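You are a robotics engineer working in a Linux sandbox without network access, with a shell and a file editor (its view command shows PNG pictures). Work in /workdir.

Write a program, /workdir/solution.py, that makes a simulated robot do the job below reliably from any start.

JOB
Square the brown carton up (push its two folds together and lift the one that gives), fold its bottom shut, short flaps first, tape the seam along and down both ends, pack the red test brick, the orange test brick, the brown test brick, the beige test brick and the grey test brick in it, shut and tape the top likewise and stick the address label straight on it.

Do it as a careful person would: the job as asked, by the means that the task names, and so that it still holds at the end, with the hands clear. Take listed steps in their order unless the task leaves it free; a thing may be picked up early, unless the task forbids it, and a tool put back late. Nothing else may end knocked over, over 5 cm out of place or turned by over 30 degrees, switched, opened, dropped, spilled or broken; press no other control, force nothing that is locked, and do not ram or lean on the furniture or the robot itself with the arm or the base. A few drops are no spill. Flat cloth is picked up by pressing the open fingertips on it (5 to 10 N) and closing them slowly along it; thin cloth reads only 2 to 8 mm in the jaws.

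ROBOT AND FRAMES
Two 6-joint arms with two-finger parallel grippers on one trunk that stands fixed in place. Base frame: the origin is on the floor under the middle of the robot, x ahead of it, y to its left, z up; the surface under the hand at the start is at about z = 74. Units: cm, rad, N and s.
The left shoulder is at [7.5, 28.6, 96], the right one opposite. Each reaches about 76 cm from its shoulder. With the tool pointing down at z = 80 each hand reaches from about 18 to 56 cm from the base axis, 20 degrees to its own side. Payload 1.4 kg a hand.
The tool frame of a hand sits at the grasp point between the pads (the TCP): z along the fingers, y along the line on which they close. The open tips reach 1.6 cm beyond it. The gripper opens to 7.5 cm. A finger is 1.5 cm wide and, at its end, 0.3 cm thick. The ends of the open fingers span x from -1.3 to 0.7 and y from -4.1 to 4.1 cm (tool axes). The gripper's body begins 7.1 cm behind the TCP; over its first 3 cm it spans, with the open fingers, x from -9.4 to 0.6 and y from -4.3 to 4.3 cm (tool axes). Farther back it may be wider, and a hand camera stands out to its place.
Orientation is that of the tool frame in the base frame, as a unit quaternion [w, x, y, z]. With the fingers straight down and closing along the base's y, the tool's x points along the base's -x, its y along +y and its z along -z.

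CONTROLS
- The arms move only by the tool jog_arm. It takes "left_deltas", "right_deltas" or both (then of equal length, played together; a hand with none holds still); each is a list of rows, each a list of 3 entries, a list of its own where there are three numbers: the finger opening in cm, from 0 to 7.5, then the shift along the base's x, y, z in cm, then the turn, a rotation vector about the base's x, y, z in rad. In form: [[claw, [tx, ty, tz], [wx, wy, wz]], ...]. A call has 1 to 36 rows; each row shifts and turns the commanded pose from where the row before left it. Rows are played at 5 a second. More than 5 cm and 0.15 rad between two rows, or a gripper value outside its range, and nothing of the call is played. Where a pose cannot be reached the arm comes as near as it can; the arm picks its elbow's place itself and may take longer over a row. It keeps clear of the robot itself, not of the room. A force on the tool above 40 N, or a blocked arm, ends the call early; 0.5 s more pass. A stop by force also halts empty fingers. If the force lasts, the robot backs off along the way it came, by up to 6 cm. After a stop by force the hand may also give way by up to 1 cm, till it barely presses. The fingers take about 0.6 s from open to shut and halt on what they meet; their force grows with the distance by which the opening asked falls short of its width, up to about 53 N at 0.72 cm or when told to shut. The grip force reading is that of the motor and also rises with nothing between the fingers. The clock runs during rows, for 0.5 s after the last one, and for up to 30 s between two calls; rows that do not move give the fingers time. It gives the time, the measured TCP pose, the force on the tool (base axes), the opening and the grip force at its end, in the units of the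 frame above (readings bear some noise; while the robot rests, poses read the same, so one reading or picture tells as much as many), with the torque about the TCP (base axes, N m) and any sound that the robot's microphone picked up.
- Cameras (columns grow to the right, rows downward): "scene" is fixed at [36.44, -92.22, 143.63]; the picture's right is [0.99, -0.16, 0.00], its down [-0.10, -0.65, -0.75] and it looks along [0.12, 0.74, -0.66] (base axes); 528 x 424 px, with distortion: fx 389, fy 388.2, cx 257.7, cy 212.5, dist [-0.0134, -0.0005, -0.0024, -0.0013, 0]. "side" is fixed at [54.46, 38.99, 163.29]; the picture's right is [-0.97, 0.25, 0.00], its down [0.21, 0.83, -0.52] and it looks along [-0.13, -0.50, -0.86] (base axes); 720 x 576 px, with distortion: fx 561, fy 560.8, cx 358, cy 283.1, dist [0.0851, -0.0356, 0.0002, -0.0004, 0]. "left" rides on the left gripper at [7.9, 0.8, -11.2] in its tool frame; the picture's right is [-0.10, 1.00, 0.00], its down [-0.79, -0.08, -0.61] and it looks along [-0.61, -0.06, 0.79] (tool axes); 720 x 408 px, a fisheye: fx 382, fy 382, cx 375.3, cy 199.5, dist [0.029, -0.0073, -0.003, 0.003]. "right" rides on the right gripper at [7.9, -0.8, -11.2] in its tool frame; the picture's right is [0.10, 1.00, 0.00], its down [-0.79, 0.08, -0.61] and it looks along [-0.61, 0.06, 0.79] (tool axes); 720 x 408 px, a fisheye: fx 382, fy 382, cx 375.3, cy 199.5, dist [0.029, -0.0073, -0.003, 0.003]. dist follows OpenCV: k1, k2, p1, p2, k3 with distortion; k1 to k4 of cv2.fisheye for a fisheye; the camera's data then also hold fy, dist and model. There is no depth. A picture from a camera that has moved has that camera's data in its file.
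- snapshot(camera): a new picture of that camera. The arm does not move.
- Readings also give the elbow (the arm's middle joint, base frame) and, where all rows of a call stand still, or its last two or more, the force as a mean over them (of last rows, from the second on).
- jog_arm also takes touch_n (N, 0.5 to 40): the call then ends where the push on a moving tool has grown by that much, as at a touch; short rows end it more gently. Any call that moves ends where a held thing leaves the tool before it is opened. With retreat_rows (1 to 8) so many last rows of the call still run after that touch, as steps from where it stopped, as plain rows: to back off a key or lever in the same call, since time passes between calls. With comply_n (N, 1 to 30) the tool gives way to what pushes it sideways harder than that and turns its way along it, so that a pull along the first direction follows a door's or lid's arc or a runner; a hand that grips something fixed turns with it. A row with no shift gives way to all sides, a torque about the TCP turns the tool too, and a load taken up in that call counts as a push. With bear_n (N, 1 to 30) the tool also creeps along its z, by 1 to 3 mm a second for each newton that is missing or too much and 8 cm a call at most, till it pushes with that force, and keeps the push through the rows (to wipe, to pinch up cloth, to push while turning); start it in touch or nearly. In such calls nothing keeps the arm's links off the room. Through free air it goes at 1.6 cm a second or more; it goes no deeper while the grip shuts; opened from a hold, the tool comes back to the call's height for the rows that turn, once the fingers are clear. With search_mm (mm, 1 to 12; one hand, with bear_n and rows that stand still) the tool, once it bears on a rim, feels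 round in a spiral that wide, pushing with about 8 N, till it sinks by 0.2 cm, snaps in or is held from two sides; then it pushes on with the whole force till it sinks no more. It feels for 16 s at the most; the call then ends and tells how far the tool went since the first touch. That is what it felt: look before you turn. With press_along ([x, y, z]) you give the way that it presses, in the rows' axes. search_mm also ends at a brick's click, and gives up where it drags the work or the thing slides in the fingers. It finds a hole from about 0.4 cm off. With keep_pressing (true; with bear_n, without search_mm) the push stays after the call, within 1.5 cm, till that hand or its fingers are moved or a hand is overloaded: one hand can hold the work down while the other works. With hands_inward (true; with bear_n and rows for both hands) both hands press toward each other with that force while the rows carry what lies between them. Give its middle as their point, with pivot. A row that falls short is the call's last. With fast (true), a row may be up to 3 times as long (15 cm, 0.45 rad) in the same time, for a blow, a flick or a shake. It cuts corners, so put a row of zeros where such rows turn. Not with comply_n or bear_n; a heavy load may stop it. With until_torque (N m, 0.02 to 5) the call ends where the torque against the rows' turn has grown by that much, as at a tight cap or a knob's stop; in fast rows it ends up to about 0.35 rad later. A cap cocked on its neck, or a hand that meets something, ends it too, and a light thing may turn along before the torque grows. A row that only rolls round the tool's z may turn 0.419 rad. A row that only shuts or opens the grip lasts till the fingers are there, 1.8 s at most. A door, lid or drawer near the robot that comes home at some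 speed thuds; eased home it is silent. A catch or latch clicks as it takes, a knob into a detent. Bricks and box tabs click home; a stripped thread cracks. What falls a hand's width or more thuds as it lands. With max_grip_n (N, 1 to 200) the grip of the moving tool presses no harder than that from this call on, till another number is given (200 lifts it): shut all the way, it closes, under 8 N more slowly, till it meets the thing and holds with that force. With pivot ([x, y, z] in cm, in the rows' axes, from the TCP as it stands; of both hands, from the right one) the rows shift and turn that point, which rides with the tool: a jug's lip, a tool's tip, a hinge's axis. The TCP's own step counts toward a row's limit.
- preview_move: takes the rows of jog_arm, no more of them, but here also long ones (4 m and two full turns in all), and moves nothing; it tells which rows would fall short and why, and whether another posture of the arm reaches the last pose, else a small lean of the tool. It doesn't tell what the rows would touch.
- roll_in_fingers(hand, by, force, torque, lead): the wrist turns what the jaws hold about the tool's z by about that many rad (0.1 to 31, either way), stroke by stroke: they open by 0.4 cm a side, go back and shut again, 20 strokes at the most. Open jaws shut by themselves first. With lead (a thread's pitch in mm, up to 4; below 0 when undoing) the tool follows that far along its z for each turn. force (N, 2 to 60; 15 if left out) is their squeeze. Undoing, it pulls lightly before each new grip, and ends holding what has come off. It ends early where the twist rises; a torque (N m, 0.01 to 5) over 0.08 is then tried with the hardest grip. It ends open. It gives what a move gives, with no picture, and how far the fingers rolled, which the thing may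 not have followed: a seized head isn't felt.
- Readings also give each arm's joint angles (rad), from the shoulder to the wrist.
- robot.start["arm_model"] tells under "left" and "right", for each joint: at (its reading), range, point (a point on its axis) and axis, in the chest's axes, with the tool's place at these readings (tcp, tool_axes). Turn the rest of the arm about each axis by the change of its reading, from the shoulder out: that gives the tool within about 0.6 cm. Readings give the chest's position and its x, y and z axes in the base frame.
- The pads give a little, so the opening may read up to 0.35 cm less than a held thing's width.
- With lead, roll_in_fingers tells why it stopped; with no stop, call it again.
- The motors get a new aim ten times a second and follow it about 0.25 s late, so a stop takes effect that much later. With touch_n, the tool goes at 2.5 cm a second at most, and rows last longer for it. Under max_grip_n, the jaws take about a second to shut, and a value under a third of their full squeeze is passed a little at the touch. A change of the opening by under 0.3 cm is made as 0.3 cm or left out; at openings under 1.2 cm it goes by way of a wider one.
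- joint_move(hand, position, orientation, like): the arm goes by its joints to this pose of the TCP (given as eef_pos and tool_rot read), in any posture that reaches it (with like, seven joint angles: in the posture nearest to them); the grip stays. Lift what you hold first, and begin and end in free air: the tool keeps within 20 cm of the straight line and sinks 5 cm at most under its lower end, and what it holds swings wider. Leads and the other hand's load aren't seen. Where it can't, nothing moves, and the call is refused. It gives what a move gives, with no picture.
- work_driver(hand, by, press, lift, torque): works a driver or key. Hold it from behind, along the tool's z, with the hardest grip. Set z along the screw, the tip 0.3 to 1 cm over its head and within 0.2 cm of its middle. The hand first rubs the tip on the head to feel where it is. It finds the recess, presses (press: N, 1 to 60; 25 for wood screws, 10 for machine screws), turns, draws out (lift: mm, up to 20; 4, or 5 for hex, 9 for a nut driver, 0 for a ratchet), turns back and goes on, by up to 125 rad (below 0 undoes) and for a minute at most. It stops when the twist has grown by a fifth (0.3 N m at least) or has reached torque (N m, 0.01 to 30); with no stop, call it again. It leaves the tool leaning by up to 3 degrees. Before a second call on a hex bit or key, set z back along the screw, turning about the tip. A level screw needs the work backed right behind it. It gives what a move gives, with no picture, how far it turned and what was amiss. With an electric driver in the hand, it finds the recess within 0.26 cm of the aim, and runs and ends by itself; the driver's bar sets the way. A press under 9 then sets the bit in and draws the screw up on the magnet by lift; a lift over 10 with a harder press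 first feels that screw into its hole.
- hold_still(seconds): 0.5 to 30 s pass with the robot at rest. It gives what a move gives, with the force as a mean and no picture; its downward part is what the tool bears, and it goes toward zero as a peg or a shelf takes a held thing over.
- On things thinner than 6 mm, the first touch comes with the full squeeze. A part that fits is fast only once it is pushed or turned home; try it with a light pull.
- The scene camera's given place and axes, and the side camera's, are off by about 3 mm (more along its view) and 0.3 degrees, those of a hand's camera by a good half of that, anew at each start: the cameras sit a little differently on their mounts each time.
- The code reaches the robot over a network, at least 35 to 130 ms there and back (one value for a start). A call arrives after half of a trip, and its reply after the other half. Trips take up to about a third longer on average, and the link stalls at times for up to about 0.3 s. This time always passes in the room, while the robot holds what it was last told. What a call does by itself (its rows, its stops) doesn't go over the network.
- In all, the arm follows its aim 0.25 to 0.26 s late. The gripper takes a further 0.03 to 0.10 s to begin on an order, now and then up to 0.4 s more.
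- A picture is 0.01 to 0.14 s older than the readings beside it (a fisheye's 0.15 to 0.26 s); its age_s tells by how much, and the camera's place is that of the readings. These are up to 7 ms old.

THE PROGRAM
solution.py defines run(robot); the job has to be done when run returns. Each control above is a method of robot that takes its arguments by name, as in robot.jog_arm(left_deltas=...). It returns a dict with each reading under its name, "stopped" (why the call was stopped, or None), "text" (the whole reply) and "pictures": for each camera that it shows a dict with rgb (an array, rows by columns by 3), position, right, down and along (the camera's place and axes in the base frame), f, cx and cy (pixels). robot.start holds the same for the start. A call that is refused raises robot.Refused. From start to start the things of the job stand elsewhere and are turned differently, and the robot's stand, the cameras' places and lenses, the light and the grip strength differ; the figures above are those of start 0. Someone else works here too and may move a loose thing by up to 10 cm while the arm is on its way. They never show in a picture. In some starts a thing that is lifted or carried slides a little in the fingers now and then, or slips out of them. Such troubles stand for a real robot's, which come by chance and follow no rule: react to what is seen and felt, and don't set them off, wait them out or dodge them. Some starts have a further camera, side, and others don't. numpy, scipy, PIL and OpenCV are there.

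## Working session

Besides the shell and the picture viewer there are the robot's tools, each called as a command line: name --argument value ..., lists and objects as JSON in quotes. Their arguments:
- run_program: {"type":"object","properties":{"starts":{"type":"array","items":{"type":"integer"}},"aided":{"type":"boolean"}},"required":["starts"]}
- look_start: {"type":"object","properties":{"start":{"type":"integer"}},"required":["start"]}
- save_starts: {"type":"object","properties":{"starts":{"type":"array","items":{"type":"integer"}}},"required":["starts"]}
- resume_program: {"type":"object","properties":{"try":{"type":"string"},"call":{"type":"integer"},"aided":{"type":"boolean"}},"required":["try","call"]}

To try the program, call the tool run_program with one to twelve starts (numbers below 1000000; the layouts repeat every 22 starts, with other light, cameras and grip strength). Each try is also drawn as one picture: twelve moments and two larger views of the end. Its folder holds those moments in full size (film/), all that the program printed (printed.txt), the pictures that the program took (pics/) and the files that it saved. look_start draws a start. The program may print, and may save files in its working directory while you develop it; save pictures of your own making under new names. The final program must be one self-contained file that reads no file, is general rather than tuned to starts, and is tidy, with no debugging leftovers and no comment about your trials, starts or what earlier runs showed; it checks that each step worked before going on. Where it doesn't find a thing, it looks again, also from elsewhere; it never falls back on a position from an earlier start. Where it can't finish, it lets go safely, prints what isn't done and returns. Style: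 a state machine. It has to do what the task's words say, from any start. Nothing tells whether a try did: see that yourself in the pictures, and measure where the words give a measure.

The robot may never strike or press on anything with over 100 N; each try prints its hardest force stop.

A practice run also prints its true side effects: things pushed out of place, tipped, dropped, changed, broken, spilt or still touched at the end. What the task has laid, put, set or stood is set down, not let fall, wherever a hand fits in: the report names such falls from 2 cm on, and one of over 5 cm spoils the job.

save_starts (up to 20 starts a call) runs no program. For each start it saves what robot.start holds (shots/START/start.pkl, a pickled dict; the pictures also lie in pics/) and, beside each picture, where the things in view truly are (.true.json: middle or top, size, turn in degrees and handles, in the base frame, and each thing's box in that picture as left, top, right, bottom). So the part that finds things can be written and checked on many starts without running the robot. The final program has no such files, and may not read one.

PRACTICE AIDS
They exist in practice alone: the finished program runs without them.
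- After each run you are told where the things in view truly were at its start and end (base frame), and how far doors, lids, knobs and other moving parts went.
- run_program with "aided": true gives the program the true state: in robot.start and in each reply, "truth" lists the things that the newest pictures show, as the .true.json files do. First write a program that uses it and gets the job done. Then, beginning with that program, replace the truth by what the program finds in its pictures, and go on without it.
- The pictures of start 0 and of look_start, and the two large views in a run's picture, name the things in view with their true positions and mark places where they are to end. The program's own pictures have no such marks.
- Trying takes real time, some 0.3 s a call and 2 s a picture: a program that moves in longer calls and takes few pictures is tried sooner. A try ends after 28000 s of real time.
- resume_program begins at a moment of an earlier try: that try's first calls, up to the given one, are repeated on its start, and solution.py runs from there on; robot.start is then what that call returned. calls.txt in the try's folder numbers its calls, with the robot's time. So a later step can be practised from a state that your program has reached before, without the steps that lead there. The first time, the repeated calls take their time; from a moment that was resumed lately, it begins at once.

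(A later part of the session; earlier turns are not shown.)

```bash
cd /workdir && wc -l src/*.py && ls runs 2>/dev/null | tail -5; cat dev/ol; cat dev/x
```

```text
  202 src/a_base.py
  132 src/b_rig.py
   65 src/c_clear.py
  163 src/c_shapes.py
  337 src/d_eyes.py
  150 src/e_job.py
   61 src/f_gun.py
  214 src/g_square.py
  134 src/h_flaps.py
   85 src/i_tape.py
   65 src/z_job.py
 1608 total
058_start93
059_start104
059_start107
059_start110
059_start90
#!/bin/bash
# print a try's log, trimmed: dev/ol 056_start88 [width] [from pattern]
cd /workdir; cat runs/$1/log.txt | sed -E 's/stops so far: [0-9]+, the hardest at [0-9]+ N( .. )?//' | grep -v '^#[0-9]* t[0-9]* \(jog\|hol\) .* $' | sed -n "/${3:-.}/,\$p" | cut -c1-${2:-200}
#!/bin/bash
# usage: dev/x [try call] < experiment source
cd /workdir; mkdir -p exps; n=$(ls exps | wc -l); cat > exps/e$n.py
if [ -n "$1" ]; then R="(\"$1\", $2)"; else R=None; fi
(cat src/a_base.py src/b_rig.py $(ls src/[c-z]_*.py) dev/harness.py $(ls dev/common.py 2>/dev/null) exps/e$n.py; echo; echo "RESUME = $R") > solution.py; python3 -m py_compile solution.py && echo built e$n
```

```bash
cd /workdir && dev/ol 059_start110 170 slide_carton | head -120
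```

```text
== slide_carton t72 from #32 real 177
   look [(35, 'right')] flat_shape True 73/75 [ 46.5 -28.1  28.5] moved [-0.1 -0.1  0.3]
   TRUE #35 route 1.5 to [ 42.   -30.    28.21] carton [46.6, -28.2, 74.2] yaw -61.0 tilt 0
   look [(39, 'right'), (40, 'scene')] flat_shape True 225/227 [ 42.3 -30.5  30.1] moved [ 0.3 -0.5  1.9]
slide_carton: the carton did not slide to its place
== slide_carton t88 from #40 real 209
   look [(42, 'right')] flat_shape True 76/77 [ 42.2 -30.4  30.6] moved [-0.1  0.2  0.5]
   TRUE #42 route 1.5 to [ 42.   -30.    30.11] carton [42.4, -30.7, 74.2] yaw -60.0 tilt 0
   look [(46, 'right'), (47, 'scene')] flat_shape True 226/227 [ 42.3 -30.8  29.9] moved [ 0.3 -0.8 -0.2]
== open_carton t99 from #47 real 234
   look [(50, 'left'), (51, 'right')] tube_shape True 149/151 [ 42.1 -30.9  29.8   2.4] moved [-0.1 -0.1 -0.1]
   TRUE #56 th 2 carton [42.1, -30.3, 74.2] yaw -60.0 tilt 0
#57 t128 jog l p[ 34.5 -19.3  76.1] F[1. 2. 1.] w0.00 | r p[ 55.8 -57.   78.5] F[ 2. -1.  1.] w0.00 stops so far: 1 // stopped in row 19 (right hand): the arm was blocked
open_carton: the hands were stopped at the folds
#58 t128 jog l p[ 35.2 -20.6  77.1] F[-2.  5.  2.] w2.49 stops so far: 1
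#59 t130 jog l p[ 33.2 -19.4  82.7] F[ 4. -6. -2.] w2.49 stops so far: 1
#60 t131 jog r p[ 53.7 -54.9  77.4] F[-6.  4.  2.] w2.49 stops so far: 1
#61 t133 jog r p[ 51.8 -56.1  83.9] F[10. -7. -1.] w2.49 stops so far: 1
== open_carton t133 from #61 real 287
#62 t134 jog l p[ 33.7 -18.7  83.9] F[ 3. -6. -1.] w7.50 stops so far: 1
#63 t136 jog r p[ 52.9 -54.   84.1] F[ 2. -2.  1.] w7.50 stops so far: 1
#64 t138 jog l p[ 34.  -17.6  83.9] F[ 4. -6. -2.] w7.50 | r p[ 54.3 -55.2  85. ] F[ 1. -1.  1.] w7.50 stops so far: 1
#65 t139 jog l p[ 33.6 -17.5  83.8] F[ 2. -4. -3.] w7.50 stops so far: 1
   look [(66, 'left'), (67, 'right')] tube_shape True 153/153 [ 43.1 -32.2  29.9   2.5] moved [ 0.9 -1.2  0.2]
open_carton: the carton has been moved
== END slide_carton #67
```

```bash
cd /workdir && cat src/a_base.py src/b_rig.py src/c_clear.py
```

```text
import itertools
import math
import re
from collections import Counter
from functools import lru_cache, partial

import cv2
import numpy as np
from scipy.optimize import least_squares
from scipy.spatial.transform import Rotation

X, Y, Z = np.eye(3)
HANDS = ("left", "right")
OPEN = 7.5
TABLE = 74.0
TIP = np.array([0, 0, 1.6])


def vec(*v):
    return np.array(v, float)


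def unit(v):
    v = np.asarray(v, float)
    return v / np.linalg.norm(v)


def from_rotvec(v):
    return cv2.Rodrigues(np.array(v, float))[0]


def rotvec(R):
    return Rotation.from_matrix(R).as_rotvec()


def turn(axis, degrees):
    """Rotation matrix about an axis."""
    return from_rotvec(unit(axis) * math.radians(degrees))


def frame(z, x_hint):
    """Tool axes with the fingers along z and the camera's side towards x_hint."""
    z = unit(z)
    x = unit(np.asarray(x_hint, float) - z * np.dot(x_hint, z))
    return np.column_stack([x, np.cross(z, x), z])


def wrap(degrees, period=360.0):
    return (degrees + period / 2) % period - period / 2


class Pose:
    """A place and axes; a * b chains two poses, a(points) maps points."""

    def __init__(self, p=(0, 0, 0), R=None):
        self.p = np.array(p, float)
        self.R = np.eye(3) if R is None else np.array(R, float)

    def __mul__(self, other):
        return Pose(self.p + self.R @ other.p, self.R @ other.R)

    def __call__(self, points):
        return np.asarray(points, float) @ self.R.T + self.p

    def inv(self):
        return Pose(-self.R.T @ self.p, self.R.T)

    def shifted(self, d):
        return Pose(self.p + np.asarray(d, float), self.R)

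    def turned(self, R, about=None):
        about = self.p if about is None else np.asarray(about, float)
        return Pose(about + R @ (self.p - about), R @ self.R)

    def towards(self, other, t):
        return Pose(self.p + t * (other.p - self.p), from_rotvec(t * rotvec(other.R @ self.R.T)) @ self.R)

    def gap(self, other):
        """Distance in cm and angle in degrees to another pose."""
        return np.linalg.norm(other.p - self.p), math.degrees(np.linalg.norm(rotvec(other.R @ self.R.T)))


class Arm:
    """The six joints of one arm in closed form; the left arm mirrors the right."""

    LIMITS = np.array([[-148, 173], [-88, 118], [14, 175], [-88, 88], [2, 178], [-118, 118]], float)
    RESERVE = np.array([[3, -3], [3, -3], [12, -3], [3, -3], [3, -3], [3, -3]], float)
    SPRINGS = np.radians([8000, 8000, 8000, 1000, 1000, 1000])  # N cm per degree
    UPPER, FORE, FORE_TILT, WRIST, HAND, OFFSET = 26.4, 25.22, 13.76, 7.4, 16.63, 4.4

    def __init__(self, hand, error=np.zeros(9)):
        self.sign = 1 if hand == "right" else -1
        self.calibrate(error)

    def calibrate(self, error):
        """error holds the degrees by which each joint stands beyond its reading, then the tool's shift in mid reach."""
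        self.offsets = np.array(error[:6], float)
        self.limits = self.LIMITS + self.offsets[:, None]
        self.base = vec(6, -30 * self.sign, 96)
        middle = Pose((38, -18 * self.sign, 85), frame(-Z, -X))
        self.base = self.base + middle.p + error[6:9] - self.chain(self.solve(middle)[0] + self.offsets)[0].p

    def solve(self, pose):
        """Joint angles in degrees for a pose, and the reach left over in cm."""
        x, _, z = pose.R.T
        wrist = pose.p - self.OFFSET * x - self.HAND * z - self.base
        out = unit(vec(wrist[0], wrist[1], 0))
        pitch = math.atan2(-z[2], z @ out)
        yaw = math.asin(np.clip(z @ np.cross(Z, out), -1, 1))
        under = -math.sin(pitch) * out - math.cos(pitch) * Z
        roll = math.atan2(np.cross(under, x) @ z, under @ x)
        r, h = wrist @ out - 2 - self.WRIST * math.cos(pitch), wrist[2] + self.WRIST * math.sin(pitch)
        span = math.hypot(r, h)
        bend = math.acos(np.clip((span ** 2 - self.UPPER ** 2 - self.FORE ** 2) / (2 * self.UPPER * self.FORE), -1, 1))
        lean = math.atan2(r, h) - math.atan2(self.FORE * math.sin(bend), self.UPPER + self.FORE * math.cos(bend))
        swing, lean, bend, pitch, yaw, roll = np.degrees([math.atan2(out[1], out[0]), lean, bend, pitch, yaw, roll])
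        elbow = bend + self.FORE_TILT
        q = vec(self.sign * swing, lean, elbow, wrap(pitch - lean - elbow + 90), 90 - self.sign * yaw, self.sign * roll)
        return q, self.UPPER + self.FORE - span

    def chain(self, q):
        """The tool's pose at these joint angles, with each joint's axis and a point on it."""
        s = self.sign
        R, at = turn(Z, s * q[0]), self.base
        axes, points = [s * Z], [at]
        links = [(2 * X, Y, q[1]), (self.UPPER * Z, Y, q[2] - 90),
                 (self.FORE * (turn(Y, -self.FORE_TILT) @ X), Y, q[3]),
                 (self.WRIST * X, -s * Z, q[4] - 90), (0 * X, s * X, q[5])]
        for link, axis, angle in links:
            at = at + R @ link
            axes.append(R @ axis)
            points.append(at)
            R = R @ turn(axis, angle)
        tool = Pose(at, R) * Pose((self.HAND, 0, -self.OFFSET), frame(X, -Z))
        return tool, np.array(axes), np.array(points)

    def lean(self, pose, force, at=None):
        """The command under which the soft arm rests at a pose while it exerts a force at a point."""
        q, _ = self.solve(pose)
        tool, axes, points = self.chain(q)
        at = pose(TIP) if at is None else at
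        bent = self.chain(q + np.cross(axes, at - points) @ force / self.SPRINGS)[0]
        return bent * tool.inv() * pose

    def nearest(self, pose):
        """The pose itself if it is within reach, else one that keeps its fingertips and gives up some of its turn."""
        low, high = (self.limits + self.RESERVE).T
        q, spare = self.solve(pose)
        if spare > 0 and (low <= q).all() and (q <= high).all():
            return pose

        def miss(angles):
            tool = self.chain(angles)[0]
            return np.r_[tool(TIP) - pose(TIP), 4 * rotvec(tool.R @ pose.R.T)]

        return self.chain(least_squares(miss, np.clip(q, low + 0.1, high - 0.1), bounds=(low, high), max_nfev=25).x)[0]

    def swing(self, start, end):
        """The poses, one a row, on the way from one pose to another with every joint turning evenly."""
        a, b = (self.solve(self.nearest(pose))[0] for pose in (start, end))
        count = max(1, math.ceil(np.abs(b - a).max() / 6))
        return [self.chain(a + (i + 1) / count * (b - a))[0] for i in range(count)]

    def margin(self, *poses):
        """Degrees to the nearest joint limit over these poses; a cm of spare reach counts as ten."""
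        worst = np.inf
        for pose in poses:
            q, spare = self.solve(pose)
            worst = min(worst, (q - self.limits[:, 0]).min(), (self.limits[:, 1] - q).min(), 10 * spare)
        return worst


ARMS = {hand: Arm(hand) for hand in HANDS}  # as they truly are, once calibrated
NOMINAL = {hand: Arm(hand) for hand in HANDS}  # as the robot takes them to be


def tip(R, point):
    """The tool pose with these axes whose fingertips are at a point."""
    return Pose(np.asarray(point, float) - R @ TIP, R)


def heading(azimuth, dip, camera=-Z):
    """Tool axes with the fingers pointing along an azimuth and so many degrees below the horizon."""
    return frame(turn(Z, azimuth) @ turn(Y, dip) @ X, camera)


def plumb(ahead, left):
    """Tool axes with the camera to the left and the fingers pointing down, swung ahead and left by so many degrees."""
    return turn(Y, -ahead) @ turn(X, left) @ frame(-Z, Y)


def level(point, yaw):
    return Pose(point, turn(Z, yaw))


def yaw_of(pose):
    return math.degrees(math.atan2(pose.R[1, 0], pose.R[0, 0]))


def nudge(step):
    """A small pose from a shift in cm and a rotation vector in degrees."""
    return Pose(step[:3], from_rotvec(np.radians(step[3:6])))


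class Rig:
    """Both arms: keeps track of the poses aimed at and plays paths as rows, with the joints' friction made up for."""

    FRICTION = vec(0.27, 0.9, 0.35, 0.57, 0.47, 0.42)  # degrees by which each joint trails its command
    SAG = vec(0, 0.15, -0.8, 0, 0, 0)

    def __init__(self, robot):
        self.robot = robot
        self.last = robot.start
        self.aim = {h: self.pose(h) for h in HANDS}
        self.sent = {h: self.reading(h) for h in HANDS}
        self.drag = {h: np.zeros(6) for h in HANDS}
        self.claw = {h: OPEN for h in HANDS}

    def reading(self, hand):
        w, x, y, z = self.last[hand + "_tool_rot"]
        return Pose(self.last[hand + "_eef_pos"], Rotation.from_quat([x, y, z, w]).as_matrix())

    def joints(self, hand):
        return np.degrees(np.delete(self.last[hand + "_joint angles"], 2))

    def pose(self, hand):
        return ARMS[hand].chain(self.joints(hand) + ARMS[hand].offsets)[0]

    def calibrate(self, hand, error):
        arm = ARMS[hand]
        motors = arm.solve(self.aim[hand])[0] - arm.offsets
        arm.calibrate(error)
        self.aim[hand] = arm.chain(motors + arm.offsets)[0]

    def force(self, hand):
        return np.array(self.last.get(hand + "_mean force", self.last[hand + "_wrist_force"]))

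    def width(self, hand):
        return self.last[hand + "_grip_width"]

    def commands(self, hand, poses):
        """What to command for these poses: each joint leads by its friction, in the way that it goes."""
        arm, out = ARMS[hand], []
        low, high = (arm.LIMITS + arm.RESERVE / 2).T
        before = arm.solve(self.aim[hand])[0]
        for pose in poses:
            q = arm.solve(pose)[0]
            self.drag[hand] = np.clip(self.drag[hand] + np.clip(3 * (q - before), -0.7, 0.7), -1, 1)
            motors = q - arm.offsets + self.drag[hand] * self.FRICTION + self.SAG
            out.append(NOMINAL[hand].chain(np.clip(motors, low, high))[0])
            before = q
        return out

    def even(self, paths):
        """The same paths with every step that is too long for a row split up."""
        out, before = {h: [] for h in paths}, dict(self.aim)
        for step in zip(*paths.values()):
            gaps = [before[h].gap(pose) for h, (pose, _) in zip(paths, step)]
            n = max(1, *(math.ceil(max(d / 3.6, a / 6.5)) for d, a in gaps))
            for h, (pose, claw) in zip(paths, step):
                out[h] += [(before[h].towards(pose, (i + 1) / n), claw) for i in range(n)]
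                before[h] = pose
        return out

    def play(self, paths, **options):
        """Plays, for each hand named, a list of (pose, opening), one a row. Tells whether all rows ran."""
        paths = {h: [(ARMS[h].nearest(pose), claw) for pose, claw in path] for h, path in paths.items()}
        count = max(len(path) for path in paths.values())
        paths = self.even({h: list(path) + [path[-1]] * (count - len(path)) for h, path in paths.items()})
        count = max(len(path) for path in paths.values())
        calls = -(-count // 36)
        size = -(-count // calls)
        for first in range(0, count, size):
            parts = {h: path[first:first + size] for h, path in paths.items()}
            sent = {h: self.commands(h, [pose for pose, _ in part]) for h, part in parts.items()}
            rows = {h + "_deltas": [[float(claw), (b.p - a.p).tolist(), rotvec(b.R @ a.R.T).tolist()]
                                    for a, b, (_, claw) in zip([self.sent[h]] + sent[h], sent[h], part)]
                    for h, part in parts.items()}
            self.last = self.robot.jog_arm(**rows, **options)
            short = re.search(r"out of reach.*?row (\d+)", self.last["text"])
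            row = int(short[1]) - 1 if short else -1
            for hand, part in parts.items():
                self.aim[hand], self.sent[hand], self.claw[hand] = part[row][0], sent[hand][row], part[row][1]
                if self.last["stopped"]:
                    self.aim[hand], self.sent[hand] = self.pose(hand), self.reading(hand)
            if self.last["stopped"] or short:
                return False
        return True

    def move(self, speed=3.0, spin=6.0, rest=1, claws=None, options=None, **goals):
        """Takes the hands named through their poses in straight lines, in step with each other."""
        goals = {h: [g] if isinstance(g, Pose) else list(g) for h, g in goals.items()}
        claws = {**self.claw, **(claws or {})}
        paths = {h: [] for h in goals}
        here = dict(self.aim)
        for k in range(max(len(g) for g in goals.values())):
            there = {h: g[min(k, len(g) - 1)] for h, g in goals.items()}
            gaps = [here[h].gap(there[h]) for h in goals]
            n = max(1, *(math.ceil(max(d / speed, a / spin) - 1e-6) for d, a in gaps))
            for h in goals:
                paths[h] += [(here[h].towards(there[h], (i + 1) / n), claws[h]) for i in range(n)]
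            here = there
        return self.play({h: path + [path[-1]] * rest for h, path in paths.items()}, **(options or {}))

    def grip(self, hand, claw, rows=3, **options):
        return self.play({hand: [(self.aim[hand], claw)] * rows}, **options)

    def wait(self, seconds):
        self.last = self.robot.hold_still(seconds=seconds)

    def glide(self, claws=None, **goals):
        """Takes the hands named through their poses with every joint turning evenly."""
        claws, paths = {**self.claw, **(claws or {})}, {}
        for hand, goal in goals.items():
            stops = [self.aim[hand], *([goal] if isinstance(goal, Pose) else goal)]
            poses = [pose for a, b in zip(stops, stops[1:]) for pose in ARMS[hand].swing(a, b)]
            paths[hand] = [(pose, claws[hand]) for pose in poses + poses[-1:]]
        return self.play(paths)

    def settle(self, within=0.35, **expected):
        """In free air, corrects the command till the tools are read where they are expected."""
        expected = {hand: ARMS[hand].nearest(pose) for hand, pose in expected.items()}
        for _ in range(2):
            goals = {}
            for hand, pose in expected.items():
                distance, angle = self.pose(hand).gap(pose)
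                if distance > within or angle > 2:
                    goals[hand] = self.aim[hand]
                    self.aim[hand] = self.pose(hand) * pose.inv() * self.aim[hand]
                    self.sent[hand] = self.commands(hand, [self.aim[hand]])[0]
            if not goals:
                break
            self.move(**goals, speed=1.5)



class Block:
    """An upright or tilted box that the hands keep clear of."""

    def __init__(self, pose, size):
        self.pose, self.half = pose, np.asarray(size, float) / 2

    def distance(self, points):
        q = np.abs(self.pose.inv()(points)) - self.half
        return np.linalg.norm(np.maximum(q, 0), axis=-1) + np.minimum(q.max(-1), 0)


def blocks_of(parts):
    """A block round each of a thing's parts."""
    return [Block(pose * Pose((prism.corners.min(0) + prism.corners.max(0)) / 2), np.ptp(prism.corners, axis=0)) for pose, prism in parts]


@lru_cache(maxsize=64)
def finger_balls(opening):
    """Spheres (x, y, z, radius) in the tool frame that fill the two wedge-shaped fingers."""
    balls = []
    for t in np.linspace(0, 1, 9):
        r = 0.15 + 1.2 * t
        for x in np.linspace(0.7 - r, -1.3 - 8.1 * t + r, 2 + int(4 * t)):
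            balls += [(x, side * (opening / 2 + r), 1.45 - 8.4 * t, r) for side in (1, -1)]
    return np.array(balls)


def arm_balls(hand, pose, opening):
    """Spheres in the base frame that fill the fingers, the hand, its camera, the wrist and the forearm."""
    arm = ARMS[hand]
    own = [(x, y, -8.6, 1.6) for x in (-7.9, -5.6, -3.2, -0.9) for y in (-2.8, 0, 2.8)]
    own += [(-4.4, 0, z, 3.1) for z in (-11.5, -14)]
    own += [(x, -0.1 * arm.sign * x, -11.8, 0.7) for x in np.linspace(0, 7, 6)] + [(8.6, -0.8 * arm.sign, -12.1, 2.0)]
    balls = np.vstack([finger_balls(opening), own])
    balls[:, :3] = pose(balls[:, :3])
    _, axes, at = arm.chain(arm.solve(pose)[0])
    up, fore = -arm.sign * axes[4], unit(turn(axes[2], arm.FORE_TILT) @ (at[3] - at[2]))
    rest = [(*at[4], 3.6), (*(at[4] + 4 * up), 3.4), (*(at[4] + 7.5 * up), 3.0), (*at[3], 4.0)]
    rest += [(*(at[3] - t * fore), 3.2) for t in np.linspace(4, 24, 6)]
    rest += [(*(at[1] + t * (at[2] - at[1])), 4.2) for t in np.linspace(0, 1, 7)]
    return np.vstack([balls, rest])


def clearance(balls, blocks):
    """The least gap between spheres and blocks."""
    return min(((block.distance(balls[:, :3]) - balls[:, 3]).min() for block in blocks), default=np.inf)


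def apart(balls, others):
    """The least gap between two sets of spheres."""
    return (np.linalg.norm(balls[:, None, :3] - others[:, :3], axis=2) - balls[:, 3:] - others[:, 3]).min()


PLATE = Block(Pose((3.5, 0, 87)), (27, 88, 5))  # the arms' own mounting plate


def ease(hand, *poses):
    """The least margin, in degrees, to the arm's limits; a cm of room to the robot's own body counts as five."""
    worst = ARMS[hand].margin(*poses)
    for pose in poses:
        balls = arm_balls(hand, pose, 3)
        worst = min(worst, 5 * min(apart(balls[:-13], balls[-7:]), clearance(balls[:-7], [PLATE]) - 1))
    return worst
```

```bash
cd /workdir && cat src/c_shapes.py src/e_job.py src/f_gun.py
```

```text
# Colours as the logarithms of red over green and green over blue, lit and shaded, with the range of the
# logarithm of brightness. All are taken relative to the table, which cancels the light and the camera's cast.
COLOURS = {
    "card": ((0.29, 0.39), (0.36, 0.50), (-1.0, 0.6)),
    "red": ((0.70, 0.22), (0.95, 0.29), (-1.4, 0.1)),
    "orange": ((0.58, 0.52), (0.69, 0.74), (-1.2, 0.3)),
    "brown": ((0.33, 0.25), (0.45, 0.35), (-1.4, -0.1)),
    "beige": ((0.22, 0.39), (0.26, 0.48), (-0.7, 0.6)),
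    "grey": ((0.11, 0.09), (0.10, 0.07), (-0.9, 0.3)),
    "white": ((0.06, 0.04), (0.14, 0.12), (0.35, 1.2)),
    "plastic": ((0.75, 0.05), (1.25, 0.25), (-1.0, 0.5)),
    "tape": ((0.38, 0.55), (0.62, 1.00), (-1.0, 0.5)),
    "hole": (None, None, (-9, -0.8)),
}


def likeness(features, colour):
    """From 0 to 1: how well pixels (brightness and two colour ratios) match a colour."""
    lit, shaded, (dark, bright) = COLOURS[colour]
    miss = (np.maximum(dark - features[..., 0], 0) + np.maximum(features[..., 0] - bright, 0)) ** 2 / 0.2 ** 2
    if lit:
        span, off = np.float32(shaded) - np.float32(lit), features[..., 1:] - np.float32(lit)
        off = off - np.clip(off @ span / (span @ span), 0, 1)[..., None] * span
        miss = miss + (off ** 2).sum(-1) / (0.045 + 0.1 * math.hypot(*lit)) ** 2
    return np.exp(-0.5 * miss ** 1.5)


class Prism:
    """A convex outline, counter-clockwise in the x-y plane, drawn out along z; it keeps points along its edges."""

    def __init__(self, outline, low, high, colour, spacing=0.8):
        outline = np.array(outline, float)
        n = len(outline)
        sides = np.roll(outline, -1, 0) - outline
        normals = np.array([unit((dy, -dx, 0)) for dx, dy in sides])
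        self.normals = np.vstack([normals, -Z, Z])
        self.offsets = np.r_[(normals[:, :2] * outline).sum(1), -low, high]
        self.corners = np.array([(*p, z) for z in (low, high) for p in outline])
        self.colour = colour
        edges = [(i + k * n, (i + 1) % n + k * n, i, n + k) for i in range(n) for k in (0, 1)]
        edges += [(i, i + n, i, (i - 1) % n) for i in range(n) if high - low > spacing]
        marks = []
        for a, b, *faces in edges:
            a, b = self.corners[a], self.corners[b]
            count = max(1, round(np.linalg.norm(b - a) / spacing))
            marks += [(*(a + (k + 0.5) / count * (b - a)), *unit(b - a), *faces) for k in range(count)]
        marks = np.array(marks)
        self.points, self.ways, self.faces = marks[:, :3], marks[:, 3:6], marks[:, 6:].astype(int)

    def contour(self, eye):
        """The edge points on the outline as seen from a place, and the way out across it at each."""
        front = (self.normals @ eye > self.offsets)[self.faces]
        keep = front[:, 0] != front[:, 1]
        points = self.points[keep]
        out = np.cross(self.ways[keep], points - eye)
        out *= np.sign((out * self.normals[self.faces[keep]].sum(1)).sum(1))[:, None]
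        return points, out / np.maximum(np.linalg.norm(out, axis=1), 1e-9)[:, None]

    def hit(self, eye, points):
        """At what fraction of the way from the eye to each point the ray enters; infinite where it misses."""
        rates = (points - eye) @ self.normals.T
        at = (self.offsets - self.normals @ eye) / np.where(np.abs(rates) < 1e-9, 1e-9, rates)
        enter, leave = np.where(rates < 0, at, 0).max(1), np.where(rates < 0, np.inf, at).min(1)
        return np.where(enter < leave, enter, np.inf)


def slab(xs, ys, zs, colour, spacing=0.8):
    return Prism([(xs[0], ys[0]), (xs[1], ys[0]), (xs[1], ys[1]), (xs[0], ys[1])], *zs, colour, spacing)


def disc(x, y, radius, zs, colour, sides=24):
    angles = np.linspace(0, 2 * np.pi, sides, endpoint=False)
    return Prism(np.c_[x + radius * np.cos(angles), y + radius * np.sin(angles)], *zs, colour, 1.5)


# The carton's frame lies in the middle of its upper opening: x across the seam and away from the robot, y along it.
LENGTH, WIDTH, WALL, FLAP, BOARD = 24.7, 17.7, 10.1, 8.6, 0.35
SHORT, LONG = 12.2, 8.7  # from the middle to the hinges of the short and the long flaps
SKIN = (-BOARD / 2, BOARD / 2)
WALLS = (slab(SKIN, (-12.2, 12.2), (-WALL, 0), "card", 1.0), slab(SKIN, (-8.7, 8.7), (0.3 - WALL, -0.3), "card", 1.0))
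FLAPS = (slab(SKIN, (-11.9, 11.9), (0, FLAP), "card", 1.0), slab(SKIN, (-8.2, 8.2), (0, FLAP), "card", 1.0))
SPREAD, SHUT = (0, 0, 0, 0), (90, 90, 90, 90)


def carton(pose, upper, lower, angle=90):
    """The carton's panels; its flaps' angles go far, left, near, right, and angle is that between its walls."""
    across = 17 * (turn(Z, angle) @ -Y)
    near_left, near_right = vec(-8.5, 12, 0), vec(-8.5, -12, 0)
    corners = (near_right + across, near_left + across, near_left, near_right)
    parts = []
    for i in range(4):
        a, b = corners[i], corners[(i + 1) % 4]
        out = unit(np.cross(b - a, Z))
        wall = pose * Pose((a + b) / 2 + BOARD / 2 * out, frame(Z, out))
        sunk = BOARD * (i % 2)
        parts += [(wall, WALLS[i % 2]), (wall * Pose(-sunk * Z, turn(Y, -upper[i])), FLAPS[i % 2]),
                  (wall * Pose((sunk - WALL) * Z, turn(Y, 180 + lower[i])), FLAPS[i % 2])]
    return parts


LYING = Pose((-WALL / 2, 0, WIDTH / 2), turn(Y, -90))  # the carton's frame above the middle of the wall it lies on

BRICK = vec(9.0, 4.2, 3.2)
BRICK_COLOURS = ("red", "orange", "brown", "beige", "grey")
BRICK_BODIES = {c: slab(*np.outer(BRICK, (-0.5, 0.5)), c, 0.6) for c in BRICK_COLOURS}
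BRICK_HOLES = [disc(x, 0, 0.7, (1.58, 1.62), "hole", 10) for x in (-2.6, 0, 2.6)]


def brick(pose, colour):
    return [(pose, part) for part in (BRICK_BODIES[colour], *BRICK_HOLES)]


# The gun's frame lies in its roller: x from the handle towards the roller, y towards the roll.
ROLLER, ROLL, BALANCE = 1.2, vec(-10.45, 5.9, 0), vec(-12, 5, 0)
HANDLE = [(a * x, a * y) for a in (1, -1) for x, y in ((1.05, -1.3), (1.05, 1.3), (0.75, 1.6), (-0.75, 1.6))]
GUN = [(Pose((0, 3.2, 0), frame(X, Y)), Prism(HANDLE, -29.2, -16.6, "plastic")),
       (Pose(ROLL), disc(0, 0, 5.33, (-2.4, 2.5), "tape")), (Pose(ROLL), disc(0, 0, 3.6, (2.5, 2.55), "plastic")),
       (Pose(), disc(0, 0, ROLLER, (2.5, 2.6), "hole", 12))]

LABEL = slab((-5.7, 5.7), (-3.8, 3.8), (-0.02, 0.02), "white")
LABEL_HEIGHT, FEEDER = 7.5, vec(11.8, 12, 7.5)


def gun_lying(x, y, yaw):
    """The gun on its side with the middle of its roll at a place on the table."""
    return level((x, y, TABLE + 2.9), yaw) * Pose(-ROLL)


def on_table(numbers, height=0.0):
    return level((*numbers[:2], TABLE + height), numbers[2])


def flat_shape(numbers):
    return carton(on_table(numbers) * LYING, SPREAD, SPREAD, 2)


def tube_shape(numbers):
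    """The carton lying with both ends open; the fourth number is the angle between its walls."""
    return carton(on_table(numbers) * LYING, SPREAD, SPREAD, numbers[3])


def rim(taped, numbers):
    """The frame of the standing carton, which rests on its taped bottom or else on the edges of its open flaps."""
    return on_table(numbers, WALL + (BOARD if taped else FLAP))


def standing_shape(taped, numbers):
    """After the place and the angle between the walls come the angles of the upper flaps."""
    return carton(rim(taped, numbers) * Pose((0, 8.5 * math.cos(math.radians(numbers[3])), 0)), numbers[4:], SHUT if taped else SPREAD, numbers[3])


def brick_shape(colour, numbers):
    return brick(on_table(numbers, BRICK[2] / 2), colour)


def gun_shape(numbers):
    return [(gun_lying(*numbers) * pose, part) for pose, part in GUN]


def label_shape(numbers):
    return [(on_table(numbers, LABEL_HEIGHT), LABEL)]


class Setback(Exception):
    """A step did not work out; the state named, or else the same one, is to be tried next."""

    def __init__(self, reason, state=None):
        super().__init__(reason)
        self.state = state


def other(hand):
    return HANDS[hand == "left"]


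def body_points(parts):
    """Spheres of no size along the edges of a thing's parts."""
    points = np.vstack([pose(prism.points[::2]) for pose, prism in parts])
    return np.c_[points, np.zeros(len(points))]


VIEWS = (  # poses of the left and the right hand from which their cameras cover the table
    (Pose((33, 24, 100), heading(-5, 72)), Pose((33, -52, 100), heading(-15, 75))),
    (Pose((42, 28, 98), frame((0.2, -0.2, -1), Y)), Pose((44, -28, 98), frame((0.25, 0, -1), Y))),
    (Pose((42, 6, 98), frame((0.3, 0, -1), (-0.5, -1, 0))), Pose((38, -44, 97), heading(55, 62))),
    (Pose((40, 10, 97), heading(-72, 52)), Pose((28, -36, 97), heading(10, 52))),
)


REST = {"left": Pose((34, 20, 108), heading(-40, 40)), "right": Pose((28, -52, 108), heading(10, 40))}
ROOM = [Block(Pose((55, -20, TABLE - 5)), (66, 200, 10)), Block(Pose((83, 0, 90)), (20, 80, 40))]  # the table, the instruction card


class Bench:
    """What is known about the things on the table, and the ways of finding them."""

    def __init__(self, robot):
        self.robot, self.rig = robot, Rig(robot)
        self.eyes = Eyes(robot, self.rig)
        self.carton = self.gun = self.label = self.gun_grip = None
        self.bricks, self.upright = {}, False
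        self.visits, self.failures, self.tries, self.broken_off = Counter(), Counter(), 0, None
        self.loads = {hand: [] for hand in HANDS}  # the parts of what each hand holds, in its own frame

    def find_bricks(self, shots):
        for colour in BRICK_COLOURS:
            if colour not in self.bricks:
                spots = self.eyes.spots(colour, shots, (22, 78, -25, 52), TABLE + 2.5, 4, 3)
                guesses = [Thing(partial(brick_shape, colour), (*spot, 0)) for spot in spots]
                found = self.eyes.best(guesses, shots, 3, 90, 0.75, self.carton.parts())
                if found and found.sure(20 * math.sqrt(len(shots))):
                    self.bricks[colour] = found

    def find_gun(self, shots, spin=60):
        spots = self.eyes.spots("plastic", shots, (28, 85, -92, -20), TABLE + 5.5, 5, 3)
        found = self.eyes.best([Thing(gun_shape, (*spot, 15)) for spot in spots], shots, 2.25, spin, 0.75, self.carton.parts())
        return found if found and found.sure(40) else None

    def find_label(self, shots):
        spots = self.eyes.spots("white", shots, (46, 76, -15, 35), TABLE + LABEL_HEIGHT, 6, 4)
        found = self.eyes.best([Thing(label_shape, (*spot, 0)) for spot in spots], shots, 3, 50, 0.75)
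        return found if found and found.sure(60, 0.7) else None

    def survey(self):
        """Looks at the table from several sides, finds everything and calibrates the arms on it."""
        rig, eyes = self.rig, self.eyes
        shots = [eyes.develop(name, picture) for name, picture in rig.last.get("pictures", {}).items() if name in eyes.errors]
        self.bricks = {}
        for left, right in VIEWS:
            lower = -2.0 * self.tries * Z
            rig.glide(left=left.shifted(lower), right=right.shifted(lower))
            rig.wait(0.5)
            shots += eyes.shoot("scene", *HANDS)
        fixed = [shot for shot in shots if shot.name not in HANDS]
        self.carton = eyes.best([Thing(flat_shape, (45, -17, 10))], fixed[-2:], 21, 32, 1.5)
        if not self.carton.sure(60):
            raise Setback("the carton was not found")
        self.find_bricks(fixed[:4])
        self.gun = self.find_gun(fixed[-2:])
        if not eyes.calibrate([t for t in (self.carton, self.gun, *self.bricks.values()) if t], shots):
            raise Setback("the hands' cameras could not be matched with the table")
        self.bricks = {colour: thing for colour, thing in self.bricks.items() if thing.sure(150, 0.65)}
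        self.find_bricks(shots)
        self.gun = self.gun if self.gun and self.gun.sure(150) else self.find_gun(shots)
        self.label = self.find_label(shots)
        if not self.gun or not self.label or len(self.bricks) < len(BRICK_COLOURS):
            raise Setback("not everything was found")
        self.gun_home = self.gun.numbers.copy()

    def obstacles(self, *but):
        """Blocks for the bricks on the table and the label feeder."""
        blocks = [Block(on_table(t.numbers, BRICK[2] / 2), BRICK) for colour, t in self.bricks.items() if colour not in but]
        return blocks + [Block(on_table(self.label.numbers, FEEDER[2] / 2) * Pose(2.6 * X), FEEDER)]

    def surroundings(self):
        """Blocks for all that a hand has to keep clear of."""
        gun = [] if self.gun_grip else blocks_of(self.gun.parts()[:2] + self.gun.parts()[3:])
        return ROOM + self.obstacles() + gun + blocks_of(self.carton.parts())

    def balls(self, hand, pose, claw=None):
        """Spheres that fill an arm and what it holds."""
        balls = arm_balls(hand, pose, self.rig.claw[hand] if claw is None else claw)
        if self.loads[hand]:
            balls = np.vstack([balls, body_points([(pose * place, prism) for place, prism in self.loads[hand]])])
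        return balls

    def travel(self, hand, goal, claw=None):
        """Takes a hand to a pose by the plainest route that keeps clear of the things and of the other arm."""
        rig, blocks, start = self.rig, self.surroundings(), self.rig.aim[hand]
        claw = rig.claw[hand] if claw is None else claw
        others = self.balls(other(hand), rig.aim[other(hand)])

        @lru_cache(maxsize=None)
        def room(a, b):
            poses = ARMS[hand].swing(a, b)
            sweep = [self.balls(hand, pose, claw) for pose in poses]
            return min(clearance(np.vstack(sweep), blocks), min(apart(balls, others) for balls in sweep[::-2]) - 2, ease(hand, *poses[::-2]) / 5 + 1)

        leaving, arriving = ([[], [end.shifted(6 * Z)], [end.shifted(13 * Z)], [(end * Pose(-7 * Z)).shifted(4 * Z)]] for end in (start, goal))
        routes = [a + via + b + [goal] for via in ([], [REST[hand]]) for a in leaving for b in arriving]
        enough, best = min(2.5, room(goal, goal) - 0.2), (-np.inf, None)
        for route in sorted(routes, key=len):
            gap = min(room(a, b) for a, b in zip([start] + route, route))
            if gap > best[0] + 0.2:
                best = (gap, route)
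            if gap >= enough:
                break
        self.note("travel %s %.1f via %d" % (hand, best[0], len(best[1]) - 1), quiet=best[0] >= 1.5)
        if not rig.glide(claws={hand: claw}, **{hand: best[1]}) and rig.aim[hand].gap(ARMS[hand].nearest(goal))[0] > 2:
            raise Setback(f"the {hand} arm did not get through")

    def look(self, thing, *cameras, count=40, others=()):
        """Fits a thing to new pictures from the cameras named, and if they don't show it, from all cameras."""
        shots = self.eyes.shoot(*cameras)
        if self.eyes.refind(thing, shots, count, others):
            return True
        shots += self.eyes.shoot(*(name for name in self.eyes.errors if name not in cameras))
        return self.eyes.refind(thing, shots, count, others)

    def approach(self, hand, thing, hover, claw, cameras=None, others=()):
        """Takes a hand to its pose by a thing, hover(), and follows the thing if it is seen to lie elsewhere."""
        for _ in range(4):
            pose = hover()
            self.travel(hand, pose, claw)
            self.rig.settle(**{hand: pose})
            if not self.look(thing, *(cameras or [hand]), others=others):
                return False
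            distance, angle = pose.gap(hover())
            if distance < 1.5 and angle < 8:
                return True
        return False


GUN_WEIGHT = 5.0
WORK = Pose((-19.3, 3.2, -0.4), frame(turn(Y, -15) @ -Z, X))  # the grip for taping, with the camera towards the roller
CARRY = [Pose((-20.3, 3.2, -0.4), frame(turn(Y, -tilt) @ -Z, -X)) for tilt in (20, 30, 42)]  # grips for moving the gun
PARKING = ((43, -60, 30), (41, -66, 20), (48, -72, 0), (48, -78, -10))  # the first two suit both kinds of grip


class Gun(Bench):
    """Picking the tape gun up and laying it down, always with the right hand."""

    def with_gun(self, gun):
        """The command under which the hand carries the gun at a pose."""
        return ARMS["right"].lean(gun * self.gun_grip, GUN_WEIGHT * Z, gun(BALANCE))

    def holds_gun(self):
        return 1.6 < self.rig.width("right") < 3.4 and self.rig.claw["right"] == 0

    def reach(self, grip, *places):
        """The least margin of the arm's joints for a grip on the gun lying at these places."""
        return ARMS["right"].margin(*((gun_lying(*place) * grip).shifted(rise * Z) for place in places for rise in (0, 7)))

    def take_gun(self, grip, rise=3.0):
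        rig = self.rig

        def hold():
            return gun_lying(*self.gun.numbers) * grip

        if not self.approach("right", self.gun, lambda: hold().shifted(7 * Z), 6):
            raise Setback("the tape gun was not where it had been", "seek_gun")
        rig.move(right=[hold().shifted(3.5 * Z), hold()], speed=1.5, rest=2)
        rig.grip("right", 0)
        self.gun_grip, lying = grip, gun_lying(*self.gun.numbers)
        self.loads["right"] = [(grip.inv() * pose, prism) for pose, prism in GUN]
        if self.holds_gun():
            rig.move(right=[self.with_gun(lying), self.with_gun(lying.shifted(rise * Z))], speed=1)
        self.check_gun()

    def check_gun(self):
        if not self.holds_gun():
            self.rig.grip("right", 6)
            self.gun_grip, self.loads["right"] = None, []
            self.rig.move(right=self.rig.aim["right"].shifted(8 * Z))
            raise Setback("the tape gun is not in the hand", "seek_gun")

    def lay_gun(self, place):
        rig, lying = self.rig, gun_lying(*place)
        self.travel("right", self.with_gun(lying.shifted(3 * Z)))
        self.check_gun()
        rig.settle(right=lying.shifted(3 * Z) * self.gun_grip)
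        rig.move(right=[self.with_gun(lying.shifted(0.3 * Z)), lying * self.gun_grip], speed=0.7, rest=2)
        rig.grip("right", 6)
        self.gun_grip, self.loads["right"] = None, []
        rig.move(right=rig.aim["right"].shifted(7 * Z), speed=2, rest=2)
        self.gun.numbers = vec(*place)
        if not self.look(self.gun, "right"):
            raise Setback("the tape gun is not where it was laid", "seek_gun")

    def move_gun(self, place):
        self.take_gun(max(CARRY, key=lambda grip: min(self.reach(grip, self.gun.numbers, place), 20)))
        self.lay_gun(place)
```

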